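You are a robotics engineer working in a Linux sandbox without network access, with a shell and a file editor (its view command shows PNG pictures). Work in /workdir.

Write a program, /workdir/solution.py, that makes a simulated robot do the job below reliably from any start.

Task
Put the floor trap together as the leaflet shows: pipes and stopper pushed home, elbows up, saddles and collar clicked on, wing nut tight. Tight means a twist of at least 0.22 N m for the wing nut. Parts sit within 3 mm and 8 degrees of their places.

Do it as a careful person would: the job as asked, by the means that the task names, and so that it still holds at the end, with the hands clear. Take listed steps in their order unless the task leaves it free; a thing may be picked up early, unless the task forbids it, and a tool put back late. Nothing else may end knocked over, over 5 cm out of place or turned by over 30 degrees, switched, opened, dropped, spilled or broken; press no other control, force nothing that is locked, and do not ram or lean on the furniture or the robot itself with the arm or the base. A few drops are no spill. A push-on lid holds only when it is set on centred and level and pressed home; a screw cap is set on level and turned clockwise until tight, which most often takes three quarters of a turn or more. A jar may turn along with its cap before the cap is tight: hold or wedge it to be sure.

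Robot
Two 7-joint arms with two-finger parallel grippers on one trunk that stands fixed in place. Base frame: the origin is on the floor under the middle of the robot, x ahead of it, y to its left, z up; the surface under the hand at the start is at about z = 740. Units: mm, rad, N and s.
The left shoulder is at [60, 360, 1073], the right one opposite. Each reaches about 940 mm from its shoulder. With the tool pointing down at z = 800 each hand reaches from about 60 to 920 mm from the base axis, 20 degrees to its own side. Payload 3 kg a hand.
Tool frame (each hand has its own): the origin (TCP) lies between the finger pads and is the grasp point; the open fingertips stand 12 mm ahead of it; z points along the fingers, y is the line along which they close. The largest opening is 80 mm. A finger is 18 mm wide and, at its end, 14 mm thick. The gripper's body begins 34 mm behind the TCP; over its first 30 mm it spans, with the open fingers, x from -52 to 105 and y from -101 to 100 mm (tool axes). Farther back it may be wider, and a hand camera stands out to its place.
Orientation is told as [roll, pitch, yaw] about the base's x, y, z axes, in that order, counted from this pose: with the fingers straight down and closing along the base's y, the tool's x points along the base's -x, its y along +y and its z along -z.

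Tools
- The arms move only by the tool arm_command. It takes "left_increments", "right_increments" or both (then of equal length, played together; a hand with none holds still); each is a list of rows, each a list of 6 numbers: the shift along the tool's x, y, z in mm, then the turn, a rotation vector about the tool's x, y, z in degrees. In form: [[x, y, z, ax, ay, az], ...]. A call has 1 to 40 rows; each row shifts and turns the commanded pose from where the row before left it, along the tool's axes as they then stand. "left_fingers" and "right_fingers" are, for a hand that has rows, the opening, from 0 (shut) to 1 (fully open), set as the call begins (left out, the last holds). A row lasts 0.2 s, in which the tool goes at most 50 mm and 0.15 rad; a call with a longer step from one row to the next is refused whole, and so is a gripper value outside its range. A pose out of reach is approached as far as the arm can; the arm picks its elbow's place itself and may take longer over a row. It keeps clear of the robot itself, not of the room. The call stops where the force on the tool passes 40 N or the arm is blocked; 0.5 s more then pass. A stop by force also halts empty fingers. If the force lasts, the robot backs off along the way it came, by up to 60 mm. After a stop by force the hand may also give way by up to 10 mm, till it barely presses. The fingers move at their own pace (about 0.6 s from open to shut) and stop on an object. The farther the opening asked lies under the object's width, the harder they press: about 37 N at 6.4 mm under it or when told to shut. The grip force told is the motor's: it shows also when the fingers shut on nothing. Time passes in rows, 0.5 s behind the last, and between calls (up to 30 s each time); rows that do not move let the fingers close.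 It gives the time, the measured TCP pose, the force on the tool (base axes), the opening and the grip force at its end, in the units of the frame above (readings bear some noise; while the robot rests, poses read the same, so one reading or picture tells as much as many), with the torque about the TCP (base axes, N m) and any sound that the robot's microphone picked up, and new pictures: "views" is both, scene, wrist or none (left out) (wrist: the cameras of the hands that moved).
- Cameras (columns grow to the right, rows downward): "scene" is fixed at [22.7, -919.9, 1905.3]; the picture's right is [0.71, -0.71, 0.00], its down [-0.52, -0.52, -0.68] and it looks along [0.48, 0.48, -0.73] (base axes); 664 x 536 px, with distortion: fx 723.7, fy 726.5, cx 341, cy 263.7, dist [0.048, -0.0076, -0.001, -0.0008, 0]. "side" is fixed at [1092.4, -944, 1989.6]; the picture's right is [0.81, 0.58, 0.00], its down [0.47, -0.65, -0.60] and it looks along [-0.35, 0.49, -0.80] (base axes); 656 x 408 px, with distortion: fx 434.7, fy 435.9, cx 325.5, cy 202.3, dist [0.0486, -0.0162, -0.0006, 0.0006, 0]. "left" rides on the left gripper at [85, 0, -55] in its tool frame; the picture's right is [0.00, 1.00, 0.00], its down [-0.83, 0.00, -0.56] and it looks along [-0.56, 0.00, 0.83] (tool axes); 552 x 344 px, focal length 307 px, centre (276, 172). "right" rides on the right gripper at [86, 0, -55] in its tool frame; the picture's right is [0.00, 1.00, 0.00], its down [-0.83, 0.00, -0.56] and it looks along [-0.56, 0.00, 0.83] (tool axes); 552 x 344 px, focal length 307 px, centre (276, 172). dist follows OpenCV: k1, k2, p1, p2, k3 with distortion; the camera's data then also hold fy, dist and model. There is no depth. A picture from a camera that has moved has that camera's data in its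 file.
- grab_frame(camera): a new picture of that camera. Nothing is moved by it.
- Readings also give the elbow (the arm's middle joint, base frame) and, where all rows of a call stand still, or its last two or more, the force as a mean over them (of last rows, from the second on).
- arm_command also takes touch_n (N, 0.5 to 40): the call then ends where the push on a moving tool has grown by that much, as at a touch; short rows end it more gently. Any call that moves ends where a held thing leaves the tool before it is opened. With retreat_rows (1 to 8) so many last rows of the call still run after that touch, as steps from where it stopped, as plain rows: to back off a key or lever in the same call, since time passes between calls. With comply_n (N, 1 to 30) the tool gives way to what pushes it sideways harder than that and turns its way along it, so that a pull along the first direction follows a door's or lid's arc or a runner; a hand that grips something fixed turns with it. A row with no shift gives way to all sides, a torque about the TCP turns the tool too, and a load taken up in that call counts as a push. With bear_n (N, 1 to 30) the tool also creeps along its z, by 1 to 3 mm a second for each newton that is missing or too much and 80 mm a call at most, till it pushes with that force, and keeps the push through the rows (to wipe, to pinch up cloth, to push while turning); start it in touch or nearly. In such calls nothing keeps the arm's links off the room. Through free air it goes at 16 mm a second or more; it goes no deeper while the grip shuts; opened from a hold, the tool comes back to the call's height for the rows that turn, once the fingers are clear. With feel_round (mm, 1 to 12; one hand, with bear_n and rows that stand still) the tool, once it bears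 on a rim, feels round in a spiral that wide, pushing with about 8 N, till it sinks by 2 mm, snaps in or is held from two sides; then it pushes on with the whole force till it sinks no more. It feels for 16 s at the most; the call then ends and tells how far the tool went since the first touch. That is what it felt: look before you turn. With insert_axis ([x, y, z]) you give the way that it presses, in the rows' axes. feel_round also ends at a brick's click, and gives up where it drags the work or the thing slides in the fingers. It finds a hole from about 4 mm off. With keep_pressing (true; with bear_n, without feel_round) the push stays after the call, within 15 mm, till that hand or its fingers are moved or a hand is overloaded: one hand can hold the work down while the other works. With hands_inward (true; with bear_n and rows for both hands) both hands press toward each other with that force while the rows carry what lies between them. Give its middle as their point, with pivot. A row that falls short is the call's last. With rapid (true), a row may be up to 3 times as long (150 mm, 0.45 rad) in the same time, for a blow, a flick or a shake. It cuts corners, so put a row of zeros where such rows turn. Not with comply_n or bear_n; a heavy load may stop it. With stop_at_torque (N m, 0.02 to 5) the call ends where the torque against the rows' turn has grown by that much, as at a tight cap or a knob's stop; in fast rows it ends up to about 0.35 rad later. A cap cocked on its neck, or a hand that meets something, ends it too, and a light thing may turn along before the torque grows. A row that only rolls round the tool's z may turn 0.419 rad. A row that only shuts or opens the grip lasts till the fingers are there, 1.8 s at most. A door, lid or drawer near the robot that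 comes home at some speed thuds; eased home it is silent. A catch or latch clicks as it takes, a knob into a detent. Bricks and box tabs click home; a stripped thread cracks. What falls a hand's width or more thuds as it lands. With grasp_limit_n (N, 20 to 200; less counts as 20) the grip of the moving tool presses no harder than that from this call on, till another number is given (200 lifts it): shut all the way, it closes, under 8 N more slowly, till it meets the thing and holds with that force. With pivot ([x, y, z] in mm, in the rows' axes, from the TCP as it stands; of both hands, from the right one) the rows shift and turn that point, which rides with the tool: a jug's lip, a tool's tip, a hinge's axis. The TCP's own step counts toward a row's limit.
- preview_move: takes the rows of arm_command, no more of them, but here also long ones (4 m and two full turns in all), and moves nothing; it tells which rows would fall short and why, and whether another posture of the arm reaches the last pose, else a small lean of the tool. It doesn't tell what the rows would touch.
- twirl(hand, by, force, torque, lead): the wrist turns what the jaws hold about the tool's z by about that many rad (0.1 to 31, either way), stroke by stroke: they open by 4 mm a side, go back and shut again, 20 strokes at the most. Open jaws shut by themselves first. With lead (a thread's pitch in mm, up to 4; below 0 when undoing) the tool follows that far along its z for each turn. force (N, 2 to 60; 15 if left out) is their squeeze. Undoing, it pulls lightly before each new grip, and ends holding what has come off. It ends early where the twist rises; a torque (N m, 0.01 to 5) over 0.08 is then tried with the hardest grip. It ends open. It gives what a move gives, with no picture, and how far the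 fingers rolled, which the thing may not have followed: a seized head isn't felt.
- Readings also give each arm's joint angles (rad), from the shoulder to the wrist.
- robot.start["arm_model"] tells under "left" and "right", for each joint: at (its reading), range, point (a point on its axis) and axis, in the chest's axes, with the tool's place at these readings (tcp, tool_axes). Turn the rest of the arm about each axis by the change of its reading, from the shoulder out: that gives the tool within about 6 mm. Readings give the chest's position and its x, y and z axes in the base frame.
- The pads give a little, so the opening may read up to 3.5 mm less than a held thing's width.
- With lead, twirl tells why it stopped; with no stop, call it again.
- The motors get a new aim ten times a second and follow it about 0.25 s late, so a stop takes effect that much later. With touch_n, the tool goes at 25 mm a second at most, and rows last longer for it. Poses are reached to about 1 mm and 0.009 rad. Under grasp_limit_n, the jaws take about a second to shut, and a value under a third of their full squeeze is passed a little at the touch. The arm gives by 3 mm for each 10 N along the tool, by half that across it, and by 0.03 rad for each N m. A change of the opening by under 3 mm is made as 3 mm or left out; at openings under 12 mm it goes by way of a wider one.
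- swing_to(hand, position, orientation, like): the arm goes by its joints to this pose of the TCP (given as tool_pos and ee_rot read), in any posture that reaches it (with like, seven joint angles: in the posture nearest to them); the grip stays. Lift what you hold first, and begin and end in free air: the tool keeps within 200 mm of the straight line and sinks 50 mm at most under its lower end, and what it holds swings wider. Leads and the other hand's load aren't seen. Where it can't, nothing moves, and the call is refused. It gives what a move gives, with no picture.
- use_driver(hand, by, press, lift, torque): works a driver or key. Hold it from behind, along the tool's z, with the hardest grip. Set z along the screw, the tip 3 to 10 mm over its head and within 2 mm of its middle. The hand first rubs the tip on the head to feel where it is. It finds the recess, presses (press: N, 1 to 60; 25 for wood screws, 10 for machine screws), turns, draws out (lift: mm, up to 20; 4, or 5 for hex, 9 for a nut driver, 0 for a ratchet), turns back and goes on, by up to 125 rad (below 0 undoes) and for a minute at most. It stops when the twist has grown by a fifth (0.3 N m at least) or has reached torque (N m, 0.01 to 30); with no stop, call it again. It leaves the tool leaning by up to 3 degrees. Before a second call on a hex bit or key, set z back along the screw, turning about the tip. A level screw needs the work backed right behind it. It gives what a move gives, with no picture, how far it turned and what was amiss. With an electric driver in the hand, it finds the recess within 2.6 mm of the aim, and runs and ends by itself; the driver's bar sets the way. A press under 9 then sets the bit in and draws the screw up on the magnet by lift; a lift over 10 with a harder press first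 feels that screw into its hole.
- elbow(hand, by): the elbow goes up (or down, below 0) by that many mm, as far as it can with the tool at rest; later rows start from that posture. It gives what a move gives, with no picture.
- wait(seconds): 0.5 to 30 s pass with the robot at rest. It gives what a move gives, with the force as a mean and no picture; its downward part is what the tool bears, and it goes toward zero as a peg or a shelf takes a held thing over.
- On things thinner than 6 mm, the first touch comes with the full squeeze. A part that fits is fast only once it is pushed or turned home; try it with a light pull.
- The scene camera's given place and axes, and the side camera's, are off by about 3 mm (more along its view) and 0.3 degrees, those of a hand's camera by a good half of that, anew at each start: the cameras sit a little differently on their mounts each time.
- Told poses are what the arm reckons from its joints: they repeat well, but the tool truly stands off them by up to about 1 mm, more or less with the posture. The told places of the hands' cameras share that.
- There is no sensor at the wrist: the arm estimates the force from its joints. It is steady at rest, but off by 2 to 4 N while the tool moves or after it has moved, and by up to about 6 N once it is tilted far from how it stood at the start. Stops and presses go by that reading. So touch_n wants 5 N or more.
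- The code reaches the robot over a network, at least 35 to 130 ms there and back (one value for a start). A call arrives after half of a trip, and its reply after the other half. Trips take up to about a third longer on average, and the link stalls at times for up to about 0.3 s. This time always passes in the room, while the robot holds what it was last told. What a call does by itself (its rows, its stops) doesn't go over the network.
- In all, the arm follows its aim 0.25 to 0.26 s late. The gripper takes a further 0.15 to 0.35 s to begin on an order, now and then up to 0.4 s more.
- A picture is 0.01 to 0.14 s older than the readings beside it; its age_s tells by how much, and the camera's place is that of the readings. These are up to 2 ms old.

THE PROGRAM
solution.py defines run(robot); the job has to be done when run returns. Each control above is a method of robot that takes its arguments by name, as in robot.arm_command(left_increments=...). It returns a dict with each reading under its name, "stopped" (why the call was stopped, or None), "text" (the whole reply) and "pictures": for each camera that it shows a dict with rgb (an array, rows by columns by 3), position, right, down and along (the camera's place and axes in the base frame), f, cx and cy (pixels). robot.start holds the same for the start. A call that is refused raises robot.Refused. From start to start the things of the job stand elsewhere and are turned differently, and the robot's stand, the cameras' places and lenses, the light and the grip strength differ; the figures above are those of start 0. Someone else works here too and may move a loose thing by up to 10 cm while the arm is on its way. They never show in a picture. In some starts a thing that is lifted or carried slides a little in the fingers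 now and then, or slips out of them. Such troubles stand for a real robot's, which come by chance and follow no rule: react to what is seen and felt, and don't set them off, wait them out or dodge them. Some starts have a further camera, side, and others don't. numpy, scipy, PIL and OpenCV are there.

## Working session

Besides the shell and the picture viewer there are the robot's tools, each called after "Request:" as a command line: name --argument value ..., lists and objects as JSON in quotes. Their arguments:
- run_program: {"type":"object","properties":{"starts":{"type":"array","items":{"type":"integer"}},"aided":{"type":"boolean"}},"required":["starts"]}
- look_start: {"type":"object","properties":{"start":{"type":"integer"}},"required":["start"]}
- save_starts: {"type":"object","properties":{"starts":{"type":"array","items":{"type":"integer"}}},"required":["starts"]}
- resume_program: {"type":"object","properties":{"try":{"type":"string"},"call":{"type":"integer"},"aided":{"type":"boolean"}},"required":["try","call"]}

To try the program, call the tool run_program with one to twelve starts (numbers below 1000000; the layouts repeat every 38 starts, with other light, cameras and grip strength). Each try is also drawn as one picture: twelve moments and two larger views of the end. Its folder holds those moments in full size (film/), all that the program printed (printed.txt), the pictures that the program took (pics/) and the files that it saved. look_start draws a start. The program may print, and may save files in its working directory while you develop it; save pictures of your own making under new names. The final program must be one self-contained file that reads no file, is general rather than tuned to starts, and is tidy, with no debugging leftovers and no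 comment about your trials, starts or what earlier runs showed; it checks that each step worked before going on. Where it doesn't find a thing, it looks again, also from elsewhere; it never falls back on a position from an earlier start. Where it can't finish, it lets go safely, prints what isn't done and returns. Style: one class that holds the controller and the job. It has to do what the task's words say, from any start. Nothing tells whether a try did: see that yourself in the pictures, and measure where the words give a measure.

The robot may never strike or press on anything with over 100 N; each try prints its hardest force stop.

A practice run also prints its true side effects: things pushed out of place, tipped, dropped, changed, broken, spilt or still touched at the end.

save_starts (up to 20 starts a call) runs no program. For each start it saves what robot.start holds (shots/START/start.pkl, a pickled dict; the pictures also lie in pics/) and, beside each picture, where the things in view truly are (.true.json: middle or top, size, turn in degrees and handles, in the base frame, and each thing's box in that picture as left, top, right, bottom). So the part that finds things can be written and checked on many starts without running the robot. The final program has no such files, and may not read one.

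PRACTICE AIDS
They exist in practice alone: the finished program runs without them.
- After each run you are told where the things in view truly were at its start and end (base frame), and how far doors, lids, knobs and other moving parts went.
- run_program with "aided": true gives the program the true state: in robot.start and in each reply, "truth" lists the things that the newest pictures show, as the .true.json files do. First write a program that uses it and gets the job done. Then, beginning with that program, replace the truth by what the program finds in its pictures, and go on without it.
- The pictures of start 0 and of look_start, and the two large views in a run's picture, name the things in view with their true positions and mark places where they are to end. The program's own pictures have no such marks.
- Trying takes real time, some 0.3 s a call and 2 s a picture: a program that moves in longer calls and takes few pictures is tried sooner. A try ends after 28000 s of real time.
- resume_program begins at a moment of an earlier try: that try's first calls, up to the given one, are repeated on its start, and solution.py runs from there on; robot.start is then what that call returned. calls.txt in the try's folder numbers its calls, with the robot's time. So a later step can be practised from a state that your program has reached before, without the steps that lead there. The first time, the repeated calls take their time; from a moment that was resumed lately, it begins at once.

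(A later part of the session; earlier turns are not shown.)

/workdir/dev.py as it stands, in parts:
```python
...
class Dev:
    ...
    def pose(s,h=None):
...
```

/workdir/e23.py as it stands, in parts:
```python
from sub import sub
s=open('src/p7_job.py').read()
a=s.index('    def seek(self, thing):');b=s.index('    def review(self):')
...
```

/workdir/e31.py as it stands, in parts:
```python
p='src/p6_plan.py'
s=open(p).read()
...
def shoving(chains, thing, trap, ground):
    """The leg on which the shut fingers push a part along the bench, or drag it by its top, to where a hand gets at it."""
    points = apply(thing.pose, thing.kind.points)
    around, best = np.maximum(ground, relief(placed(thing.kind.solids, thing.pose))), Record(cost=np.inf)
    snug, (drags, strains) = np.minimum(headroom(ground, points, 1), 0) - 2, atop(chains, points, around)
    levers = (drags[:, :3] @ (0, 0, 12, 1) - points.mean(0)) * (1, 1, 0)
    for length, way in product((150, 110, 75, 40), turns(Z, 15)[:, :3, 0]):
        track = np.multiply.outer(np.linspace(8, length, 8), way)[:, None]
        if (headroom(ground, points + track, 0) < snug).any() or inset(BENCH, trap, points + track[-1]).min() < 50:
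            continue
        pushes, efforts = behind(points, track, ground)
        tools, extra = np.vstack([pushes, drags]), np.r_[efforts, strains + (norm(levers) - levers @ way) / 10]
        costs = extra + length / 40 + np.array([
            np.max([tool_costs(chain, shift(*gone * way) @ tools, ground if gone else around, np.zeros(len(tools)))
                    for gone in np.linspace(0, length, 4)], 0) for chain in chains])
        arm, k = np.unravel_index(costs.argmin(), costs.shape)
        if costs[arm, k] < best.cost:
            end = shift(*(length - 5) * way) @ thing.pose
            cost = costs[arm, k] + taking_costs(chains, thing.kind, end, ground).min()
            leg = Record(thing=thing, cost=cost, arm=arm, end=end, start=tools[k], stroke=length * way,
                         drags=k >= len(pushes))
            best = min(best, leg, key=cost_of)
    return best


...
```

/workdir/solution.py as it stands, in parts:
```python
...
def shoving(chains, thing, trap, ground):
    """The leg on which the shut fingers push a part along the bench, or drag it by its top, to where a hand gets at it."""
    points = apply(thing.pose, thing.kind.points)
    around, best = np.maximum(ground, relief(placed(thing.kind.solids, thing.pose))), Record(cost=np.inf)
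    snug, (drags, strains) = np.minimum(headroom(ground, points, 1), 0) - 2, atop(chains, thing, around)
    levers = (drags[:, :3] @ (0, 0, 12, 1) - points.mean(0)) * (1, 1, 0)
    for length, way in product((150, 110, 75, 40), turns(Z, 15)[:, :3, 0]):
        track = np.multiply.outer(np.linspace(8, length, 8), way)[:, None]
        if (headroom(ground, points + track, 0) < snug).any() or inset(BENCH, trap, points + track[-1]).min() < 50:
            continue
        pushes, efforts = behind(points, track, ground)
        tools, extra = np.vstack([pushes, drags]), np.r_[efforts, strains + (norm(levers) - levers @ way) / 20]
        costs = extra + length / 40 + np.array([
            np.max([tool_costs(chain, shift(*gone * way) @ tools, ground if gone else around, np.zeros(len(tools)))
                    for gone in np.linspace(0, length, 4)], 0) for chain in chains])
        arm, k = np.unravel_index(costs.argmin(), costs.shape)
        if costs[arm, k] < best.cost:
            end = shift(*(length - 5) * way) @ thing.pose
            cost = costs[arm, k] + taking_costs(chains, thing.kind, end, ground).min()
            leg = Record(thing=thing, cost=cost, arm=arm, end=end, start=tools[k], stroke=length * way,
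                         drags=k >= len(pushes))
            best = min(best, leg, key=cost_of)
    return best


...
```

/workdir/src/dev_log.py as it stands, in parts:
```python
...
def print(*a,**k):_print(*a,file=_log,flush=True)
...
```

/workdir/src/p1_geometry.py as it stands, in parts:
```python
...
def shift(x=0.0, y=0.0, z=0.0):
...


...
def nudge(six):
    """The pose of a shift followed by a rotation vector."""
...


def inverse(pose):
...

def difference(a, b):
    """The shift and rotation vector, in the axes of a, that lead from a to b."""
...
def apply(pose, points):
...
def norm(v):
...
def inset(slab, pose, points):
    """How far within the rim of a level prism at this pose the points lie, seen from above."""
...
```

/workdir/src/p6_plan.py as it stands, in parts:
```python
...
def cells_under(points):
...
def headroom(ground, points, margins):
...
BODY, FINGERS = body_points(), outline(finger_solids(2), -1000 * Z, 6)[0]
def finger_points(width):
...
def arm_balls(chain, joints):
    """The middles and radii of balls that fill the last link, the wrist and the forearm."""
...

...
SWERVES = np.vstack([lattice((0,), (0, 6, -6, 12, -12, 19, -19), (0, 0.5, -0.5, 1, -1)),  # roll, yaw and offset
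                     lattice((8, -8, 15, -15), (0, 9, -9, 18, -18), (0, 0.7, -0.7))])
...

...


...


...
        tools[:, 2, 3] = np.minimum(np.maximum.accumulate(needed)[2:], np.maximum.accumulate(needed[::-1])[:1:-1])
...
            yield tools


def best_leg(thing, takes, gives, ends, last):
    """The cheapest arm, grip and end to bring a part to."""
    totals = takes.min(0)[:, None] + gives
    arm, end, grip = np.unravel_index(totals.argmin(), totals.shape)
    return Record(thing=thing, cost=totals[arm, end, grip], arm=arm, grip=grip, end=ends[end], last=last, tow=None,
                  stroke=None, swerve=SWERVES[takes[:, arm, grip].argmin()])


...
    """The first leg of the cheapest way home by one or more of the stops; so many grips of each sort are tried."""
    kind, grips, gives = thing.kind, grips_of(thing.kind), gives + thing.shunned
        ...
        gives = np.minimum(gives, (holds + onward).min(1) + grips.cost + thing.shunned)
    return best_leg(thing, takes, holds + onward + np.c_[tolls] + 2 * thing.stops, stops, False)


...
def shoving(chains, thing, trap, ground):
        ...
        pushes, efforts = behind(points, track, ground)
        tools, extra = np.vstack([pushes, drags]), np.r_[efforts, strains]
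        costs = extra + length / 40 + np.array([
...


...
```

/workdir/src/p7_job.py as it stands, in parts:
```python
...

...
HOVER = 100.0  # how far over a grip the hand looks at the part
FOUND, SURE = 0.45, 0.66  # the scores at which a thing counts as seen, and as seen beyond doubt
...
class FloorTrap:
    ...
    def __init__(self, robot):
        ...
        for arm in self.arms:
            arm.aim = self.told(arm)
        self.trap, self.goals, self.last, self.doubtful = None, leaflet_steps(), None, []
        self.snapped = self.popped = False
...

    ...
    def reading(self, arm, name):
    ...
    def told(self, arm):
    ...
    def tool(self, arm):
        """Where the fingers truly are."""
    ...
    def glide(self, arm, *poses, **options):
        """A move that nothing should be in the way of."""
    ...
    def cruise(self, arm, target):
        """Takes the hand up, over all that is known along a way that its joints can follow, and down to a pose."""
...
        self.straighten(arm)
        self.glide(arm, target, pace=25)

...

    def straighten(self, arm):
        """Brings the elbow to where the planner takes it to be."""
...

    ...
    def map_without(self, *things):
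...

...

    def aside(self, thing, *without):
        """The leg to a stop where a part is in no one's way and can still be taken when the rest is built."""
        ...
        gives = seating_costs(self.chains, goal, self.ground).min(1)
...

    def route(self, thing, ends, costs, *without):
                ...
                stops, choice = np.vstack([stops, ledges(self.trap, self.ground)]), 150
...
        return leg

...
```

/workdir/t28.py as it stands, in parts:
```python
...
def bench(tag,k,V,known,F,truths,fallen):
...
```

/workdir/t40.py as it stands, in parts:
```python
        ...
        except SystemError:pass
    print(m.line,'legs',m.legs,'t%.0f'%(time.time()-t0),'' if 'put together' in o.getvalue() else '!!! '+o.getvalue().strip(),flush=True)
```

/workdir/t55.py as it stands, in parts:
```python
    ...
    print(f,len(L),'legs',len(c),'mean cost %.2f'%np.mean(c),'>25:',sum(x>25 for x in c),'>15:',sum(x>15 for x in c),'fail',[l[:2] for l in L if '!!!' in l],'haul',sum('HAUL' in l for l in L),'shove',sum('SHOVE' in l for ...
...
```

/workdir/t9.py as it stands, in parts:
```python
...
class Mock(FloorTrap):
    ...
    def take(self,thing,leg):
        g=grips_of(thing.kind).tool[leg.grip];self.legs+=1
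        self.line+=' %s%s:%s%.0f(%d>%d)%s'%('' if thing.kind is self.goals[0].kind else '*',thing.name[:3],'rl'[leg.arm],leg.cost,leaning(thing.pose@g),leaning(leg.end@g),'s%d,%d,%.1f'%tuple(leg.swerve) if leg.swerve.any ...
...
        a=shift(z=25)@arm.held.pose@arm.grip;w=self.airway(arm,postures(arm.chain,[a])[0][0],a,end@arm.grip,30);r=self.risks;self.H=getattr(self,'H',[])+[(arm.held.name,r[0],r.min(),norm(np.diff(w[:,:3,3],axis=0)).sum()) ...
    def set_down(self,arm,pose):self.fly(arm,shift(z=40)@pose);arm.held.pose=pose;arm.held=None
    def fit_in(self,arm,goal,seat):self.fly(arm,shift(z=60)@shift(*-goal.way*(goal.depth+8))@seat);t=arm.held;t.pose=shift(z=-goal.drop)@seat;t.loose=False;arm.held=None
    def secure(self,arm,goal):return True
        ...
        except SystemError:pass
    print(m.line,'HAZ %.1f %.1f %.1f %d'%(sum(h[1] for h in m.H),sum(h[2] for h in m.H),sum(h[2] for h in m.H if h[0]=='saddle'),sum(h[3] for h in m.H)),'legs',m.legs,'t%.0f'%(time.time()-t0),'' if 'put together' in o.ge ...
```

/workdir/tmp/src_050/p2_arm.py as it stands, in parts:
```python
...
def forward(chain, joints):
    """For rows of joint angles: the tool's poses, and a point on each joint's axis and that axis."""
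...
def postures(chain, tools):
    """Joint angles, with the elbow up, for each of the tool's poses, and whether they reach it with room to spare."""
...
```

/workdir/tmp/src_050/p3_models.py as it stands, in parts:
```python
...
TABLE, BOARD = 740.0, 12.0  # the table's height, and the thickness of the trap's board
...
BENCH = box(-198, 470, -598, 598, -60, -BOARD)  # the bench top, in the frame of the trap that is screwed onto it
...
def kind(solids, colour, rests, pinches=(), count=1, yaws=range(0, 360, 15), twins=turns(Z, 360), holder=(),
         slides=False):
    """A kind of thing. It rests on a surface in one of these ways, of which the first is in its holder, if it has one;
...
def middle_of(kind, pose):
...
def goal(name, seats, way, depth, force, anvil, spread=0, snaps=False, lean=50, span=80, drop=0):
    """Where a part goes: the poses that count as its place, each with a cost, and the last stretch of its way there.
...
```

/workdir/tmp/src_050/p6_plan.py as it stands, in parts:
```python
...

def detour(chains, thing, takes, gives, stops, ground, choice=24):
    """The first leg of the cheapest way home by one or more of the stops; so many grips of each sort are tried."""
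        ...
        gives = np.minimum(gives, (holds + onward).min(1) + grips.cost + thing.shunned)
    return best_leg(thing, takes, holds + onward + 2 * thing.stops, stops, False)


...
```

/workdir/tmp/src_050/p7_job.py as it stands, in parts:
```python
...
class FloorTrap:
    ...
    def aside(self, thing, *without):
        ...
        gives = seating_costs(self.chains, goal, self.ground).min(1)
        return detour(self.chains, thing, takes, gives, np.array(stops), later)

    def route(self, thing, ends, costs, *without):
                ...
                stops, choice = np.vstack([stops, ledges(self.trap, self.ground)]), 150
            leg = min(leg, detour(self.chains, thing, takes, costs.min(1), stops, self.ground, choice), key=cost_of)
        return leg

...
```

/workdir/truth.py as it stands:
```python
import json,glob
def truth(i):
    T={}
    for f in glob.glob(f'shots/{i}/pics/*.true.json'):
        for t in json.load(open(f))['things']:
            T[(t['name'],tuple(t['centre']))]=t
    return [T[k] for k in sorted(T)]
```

```bash
cd /workdir && cat > e32.py <<'E'
def rep(p,a,b):
    s=open(p).read();assert s.count(a)==1,(p,a,s.count(a));open(p,'w').write(s.replace(a,b))
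P='src/p6_plan.py';J='src/p7_job.py'
rep(P,"    levers = (drags[:, :3] @ (0, 0, 12, 1) - points.mean(0)) * (1, 1, 0)\n","")
rep(P,"np.r_[efforts, strains + (norm(levers) - levers @ way) / 20]","np.r_[efforts, strains]")
rep(P,"def best_leg(",'''def hazard(trap, ways):
    """A cost for each row of points that a part is carried along: for the floor, the pot and the nooks under it."""
    edge, offset = np.maximum(inset(BENCH, trap, ways), 0), apply(inverse(trap), ways)[..., :2]
    risk = np.exp(-edge / (0.7 * (ways[..., 2] - TABLE) + 10)) + np.interp(norm(offset - (170, 0)), (40, 110), (0.4, 0))
    risk += np.interp(norm(offset), (40, 70, 130, 190), (0.5, 0.15, 0.1, 0.03))
    return np.sum((risk[..., 1:] + risk[..., :-1]) * norm(np.diff(ways, axis=-2)), -1) / WEIGHT


def exposure(trap, ground, starts, ends):
    """The hazard of carrying a part straight from these points to those."""
    ways = np.linspace(starts, ends, 16, axis=-2)
    ways[..., 2] = np.maximum(ground[(4, *cells_under(ways))] + 26, TABLE + 60)
    return hazard(trap, ways)


def airways(chain, joints, start, target, points, ground, lanes):
    """Ways on which the tool takes these points of its own over all that is known: the one that the joints go by
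    themselves, and those that the arm can follow if the tool keeps to a lane, at no less than this x."""
    joints = np.linspace(joints, postures(chain, [target])[0][0], 24)
    plain, (balls, radii) = forward(chain, joints)[0], arm_balls(chain, joints)
    misses = np.linspace(difference(plain[0], start), difference(plain[-1], target), len(plain))
    plain = plain @ np.array([nudge(miss) for miss in misses])
    gone = np.r_[0, np.cumsum(norm(np.diff(plain[:, :2, 3], axis=0)))]
    for lane in (0, *lanes):
        bow, tools = np.outer(np.clip(lane - plain[:, 0, 3], 0, np.minimum(gone, gone[-1] - gone)), X), plain.copy()
        tools[:, :3, 3] += bow
        spots, middles = np.array([apply(tool, points) for tool in tools]), balls + bow[:, None]
        room = np.min([headroom(ground, spots, 4).min(1) - 8, spots[..., 2].min(1) - TABLE - 60,
                       (middles[..., 2] - radii - ground[(-2, *cells_under(middles))]).min(1) - 10], 0)
        level = np.linspace(start[2, 3], target[2, 3], len(tools))
        needed = np.pad(np.maximum(tools[:, 2, 3] - room, level), 1, "edge")
        tools[:, 2, 3] = np.minimum(np.maximum.accumulate(needed)[2:], np.maximum.accumulate(needed[::-1])[:1:-1])
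        angles, reached = postures(chain, tools)
        if not lane or reached.all() and angles[1:-1, 3].min() > 0.8 and np.abs(angles - joints).max() < 0.7:
            yield tools


def best_leg(''')
rep(P,"SWERVES = np.vstack(","WEIGHT = float(__import__('os').environ.get('WEIGHT', 50))\nSWERVES = np.vstack(")
rep(P,"def detour(chains, thing, takes, gives, stops, ground, choice=24):","def detour(chains, thing, takes, gives, stops, tolls, ground, choice=24):")
rep(P,"holds + onward + 2 * thing.stops, stops","holds + onward + np.c_[tolls] + 2 * thing.stops, stops")
s=open(J).read();a=s[s.index("        arm.aim = self.told(arm)\n        start, count = self.tool(arm), 18"):s.index("        self.straighten(arm)\n")]
rep(J,a,'''        arm.aim, pace = self.told(arm), 20 if arm.held else 40
        self.glide(arm, *self.airway(arm, self.reading(arm, "joint angles"), self.tool(arm), target,
                                     self.reading(arm, "gripper_width")), pace=pace)
''')
rep(J,"    def straighten(",'''    def airway(self, arm, joints, start, target, width):
        """The way for the tool; with a part, the one that keeps it best over the open bench."""
        points = np.vstack([BODY, finger_points(width)])
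        if not arm.held:
            return next(airways(arm.chain, joints, start, target, points, self.ground, ()))
        load, lanes = apply(inverse(arm.grip), arm.held.kind.points), self.trap[0, 3] + np.arange(-120, 90, 30) * LANES
        ways = np.array([*airways(arm.chain, joints, start, target, np.vstack([points, load]), self.ground, lanes if LANES else ())])
        loads = load @ ways[..., :3, :3].swapaxes(-1, -2) + ways[..., None, :3, 3]
        self.risks = hazard(self.trap, np.dstack([loads[..., :2].mean(2), loads[..., 2].min(2)])) * WEIGHT / 50
        return ways[np.argmin(self.risks)]

    def straighten(''')
rep(J,"HOVER = 100.0","LANES = int(__import__('os').environ.get('LANES', 1))\nHOVER = 100.0")
rep(J,"    def aside(",'''    def tolls(self, thing, stops, end):
        """What each of the stops adds to the hazard of a part's way to an end."""
        start, end, stops = middle_of(thing.kind, thing.pose), end[:3, 3], stops[:, :3, 3]
        first, second, direct = (exposure(self.trap, self.ground, *pair) for pair in ((start, stops), (stops, end), (start, end)))
        return first + second - direct

    def aside(''')
rep(J,"        return detour(self.chains, thing, takes, gives, np.array(stops), later)","        stops = np.array(stops)\n        return detour(self.chains, thing, takes, gives, stops, self.tolls(thing, stops, goal.seats[0]), later)")
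rep(J,"            leg = min(leg, detour(self.chains, thing, takes, costs.min(1), stops, self.ground, choice), key=cost_of)","            tolls = self.tolls(thing, stops, ends[0])\n            leg = min(leg, detour(self.chains, thing, takes, costs.min(1), stops, tolls, self.ground, choice), key=cost_of)")
E
python3 e32.py && python3 - <<'E'
s=open('/workdir/t9.py').read()
s=s.replace("self.arms[leg.arm].held=thing;return True","arm=self.arms[leg.arm];arm.held=thing;arm.grip=g;self.map_without(thing);return True\n    def fly(self,arm,end):\n        a=shift(z=25)@arm.held.pose@arm.grip;w=self.airway(arm,postures(arm.chain,[a])[0][0],a,end@arm.grip,30);r=self.risks;self.H=getattr(self,'H',[])+[(arm.held.name,r[0],r.min(),norm(np.diff(w[:,:3,3],axis=0)).sum())];self.line+='h%.1f'%r.min()")
s=s.replace("def set_down(self,arm,pose):arm","def set_down(self,arm,pose):self.fly(arm,shift(z=40)@pose);arm")
s=s.replace("def fit_in(self,arm,goal,seat):t=","def fit_in(self,arm,goal,seat):self.fly(arm,shift(z=60)@shift(*-goal.way*(goal.depth+8))@seat);t=")
s=s.replace("print(m.line,'legs',m.legs,","print(m.line,'HAZ %.1f %.1f %.1f %d'%(sum(h[1] for h in m.H),sum(h[2] for h in m.H),sum(h[2] for h in m.H if h[0]=='saddle'),sum(h[3] for h in m.H)),'legs',m.legs,")
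open('/workdir/t9.py','w').write(s)
s=open('/workdir/t55.py').read()
s+="    print('   hazard plain, lanes, saddles, length',np.mean([[float(x) for x in l.split('HAZ')[1].split()[:4]] for l in L],0).round(1))\n"
open('/workdir/t55.py','w').write(s)
E
export OMP_NUM_THREADS=1; S="0 3 6 9 12 15 18 21 24 27 30 32"; (WEIGHT=1e6 timeout 560 python3 t9.py $S > tmp/h0.txt 2>&1 &); WEIGHT=50 timeout 560 python3 t9.py $S > tmp/h1.txt 2>&1; while pgrep -f t9.py >/dev/null; do sleep 3; done; python3 t55.py tmp/h0.txt tmp/h1.txt; head -2 tmp/h0.txt tmp/h1.txt
```

```text
tmp/h0.txt 12 legs 261 mean cost 4.77 >25: 0 >15: 17 fail [] haul 0 shove 0 t 241
   hazard plain, lanes, saddles, length [  79.4   74.7   19.3 9011.8]
tmp/h1.txt 12 legs 263 mean cost 4.94 >25: 0 >15: 24 fail [] haul 0 shove 0 t 245
   hazard plain, lanes, saddles, length [  66.4   63.3   10.9 8058. ]
==> tmp/h0.txt <==
 0 (695,-80) n16 *bun:l15(40>40)h2.6 baf:r1(7>10)h2.8 out:l7(1>2)h1.2 out:r2(12>14)h4.1 sto:l3(19>19)h2.5 bra:l6(13>13)h0.7 bra:r1(3>0)h6.2 bra:l2(3>0)h0.6 bra:l1(3>0)h9.2 sad:r17(13>13)h0.7 sad:r14(26>64)h0.6 sad:r1(10>10)h0.9 sad:r17(3>3)h4.8 sad:l14(26>64)h1.6 sad:l1(10>10)h1.6 sad:r12(26>64)h1.4 sad:r1(10>10)h2.8 bun:r1(10>10)h4.4 bun:l1(0>0)h1.6 bun:l1(0>0)h6.9 col:r4(30>30)h4.1 lid:r1(0>0)h5.4 nut:r0(0>0)h5.2 HAZ 78.0 72.1 14.5 10154 legs 23 t22 
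 3 (644,-80) n16 *bun:l7(15>15)h5.2 baf:r1(7>10)h2.8 out:l5(1>2)h1.2 out:r1(2>0)h5.1 sto:l3(19>19)h2.5 bra:r5(12>10)h6.7 bra:l2(3>0)h0.4 bra:l1(3>0)h8.7 sad:r17(6>5)h0.4 sad:r14(26>64)h0.6 sad:r1(10>10)h1.4 sad:r12(26>64)h6.4 sad:l1(10>10)h1.3 sad:r12(26>64)h2.0 sad:r1(10>10)h3.3 bun:r1(0>0)h1.4 bun:r1(0>0)h0.8 bun:l1(0>0)h6.5 col:r3(19>20)h4.0 lid:r1(0>0)h4.9 nut:r5(10>10)h0.7 nut:r0(0>0)h4.7 HAZ 75.3 71.1 15.6 8677 legs 22 t20 

==> tmp/h1.txt <==
 0 (695,-80) n16 *bun:l16(40>40)h1.3 baf:r1(7>10)h2.8 out:l10(1>2)h0.4 out:r3(12>14)h2.2 sto:l3(19>19)h2.5 bra:l7(13>13)h0.4 bra:r3(13>10)h4.1 bra:l2(3>0)h0.6 bra:l1(3>0)h9.2 sad:r18(13>13)h0.5 sad:r14(26>64)h0.8 sad:r1(10>10)h1.0 sad:r16(3>3)h0.3 sad:r16(26>64)h0.2 sad:r3(10>10)h3.2 sad:r9(26>64)h1.4 sad:r1(10>10)h1.7 bun:r1(10>10)h4.4 bun:l1(0>0)h1.6 bun:l1(0>0)h8.7 col:r4(30>30)h4.1 lid:r1(0>0)h5.4 nut:r0(0>0)h5.2 HAZ 63.8 62.2 9.2 8620 legs 23 t22 
 3 (644,-80) n16 *bun:l11(15>15)h5.2 baf:r1(7>10)h2.8 out:l8(1>2)h0.2 out:l3(19>26)h2.4 sto:l3(19>19)h2.5 bra:r5(12>10)h6.7 bra:l2(3>0)h0.4 bra:l1(3>0)h8.7 sad:r18(6>5)h0.3 sad:r14(26>64)h0.1 sad:r1(10>10)h0.9 sad:r5(26>64)h0.6 sad:r1(14>14)h3.2 sad:r9(26>64)h1.4 sad:r1(10>10)h2.3 bun:r1(0>0)h1.4 bun:r1(0>0)h0.8 bun:l1(0>0)h6.5 col:r3(19>20)h4.0 lid:r1(0>0)h4.9 nut:r6(10>10)h0.3 nut:r0(0>0)h4.2 HAZ 60.9 59.7 8.7 7827 legs 22 t21 
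```

```bash
cd /workdir && ls && cat build.sh && cat ev.sh && wc -l src/*.py && grep -n "WEIGHT\|LANES\|risks" src/*.py t9.py && awk 'length>120 {print FILENAME": "FNR}' src/p*.py
```

```text
ba.py
base.py
build.sh
crop.py
dev.py
e1.py
e10.py
e11.py
e12.py
e13.py
e14.py
e15.py
e16.py
e17.py
e2.py
e20.py
e21.py
e22.py
e23.py
e24.py
e25.py
e26.py
e27.py
e28.py
e29.py
e3.py
e30.py
e31.py
e32.py
e4.py
e5.py
e6.py
e7.py
e8.py
e9.py
ev.sh
exp.py
geo.py
kin.py
lab.py
last.sh
m_grip.py
m_parts.py
m_trap.py
m_trap2.py
m_trap3.py
m_x.py
meas.py
mon.sh
pics
runs
sheet.py
shots
solution.py
src
stable.py
start0
sub.py
t1.py
t10.py
t11.py
t12.py
t13.py
t14.py
t15.py
t16.py
t17.py
t18.py
t19.py
t2.py
t20.py
t21.py
t22.py
t23.py
t24.py
t25.py
t26.py
t27.py
t28.py
t29.py
t3.py
t30.py
t31.py
t32.py
t33.py
t34.py
t35.py
t36.py
t37.py
t38.py
t39.py
t4.py
t40.py
t41.py
t42.py
t43.py
t44.py
t5.py
t50.py
t51.py
t52.py
t53.py
t54.py
t55.py
t56.py
t57.py
t58.py
t59.py
t6.py
t60.py
t61.py
t62.py
t63.py
t64.py
t7.py
t8.py
t9.py
tmp
truth.py
#!/bin/bash
# build.sh [resume_run call] ; STOP=name DROP="[('bung',lean,roll,h)]"
cd /workdir; cat src/p[1-7]*.py src/dev_log.py > solution.py
if [ -n "$1" ]; then echo "RESUME=('$1',$2)" >> solution.py; else echo "RESUME=None" >> solution.py; fi
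echo "POP=${POP:-0}" >> solution.py; echo "STOP='$STOP'" >> solution.py; echo "DROP=${DROP:-[]}" >> solution.py; python3 -c "import ast;ast.parse(open('solution.py').read())"
#!/bin/bash
# ev.sh run : the notable events of a run
for d in "$@"; do echo "== $d"; grep -E "SHOVE|Trying|While|Stopping|Not done|put together|Traceback|Error|seek|review|search|DROP|PRESS [^c]|LOST|REFUSED|passed its limit|leant|thud|crack|left the|end pics|blocked|slid|fell|tight F" runs/$d/log.txt | sed 's/F\[[^]]*\] T[-0-9.]* //; s/(the readings.*//; s/  */ /g' | cut -c1-${W:-130} | uniq -c | sed 's/^ *1 //' | head -${N:-25}; done
    22 src/dev_feel.py
    23 src/dev_inspect.py
   139 src/dev_log.py
    19 src/dev_side.py
   172 src/p1_geometry.py
    56 src/p2_arm.py
   175 src/p3_models.py
   141 src/p4_vision.py
   176 src/p5_find.py
   417 src/p6_plan.py
   760 src/p7_job.py
  2100 total
src/p6_plan.py:88:WEIGHT = float(__import__('os').environ.get('WEIGHT', 50))
src/p6_plan.py:221:    return np.sum((risk[..., 1:] + risk[..., :-1]) * norm(np.diff(ways, axis=-2)), -1) / WEIGHT
src/p7_job.py:5:LANES = int(__import__('os').environ.get('LANES', 1))
src/p7_job.py:143:        load, lanes = apply(inverse(arm.grip), arm.held.kind.points), self.trap[0, 3] + np.arange(-120, 90, 30) * LANES
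src/p7_job.py:144:        ways = np.array([*airways(arm.chain, joints, start, target, np.vstack([points, load]), self.ground, lanes if LANES else ())])
src/p7_job.py:146:        self.risks = hazard(self.trap, np.dstack([loads[..., :2].mean(2), loads[..., 2].min(2)])) * WEIGHT / 50
src/p7_job.py:147:        return ways[np.argmin(self.risks)]
t9.py:17:        a=shift(z=25)@arm.held.pose@arm.grip;w=self.airway(arm,postures(arm.chain,[a])[0][0],a,end@arm.grip,30);r=self.risks;self.H=getattr(self,'H',[])+[(arm.held.name,r[0],r.min(),norm(np.diff(w[:,:3,3],axis=0)).sum())];self.line+='h%.1f'%r.min()
src/p6_plan.py: 365
src/p6_plan.py: 385
src/p7_job.py: 144
src/p7_job.py: 582
src/p7_job.py: 607
```

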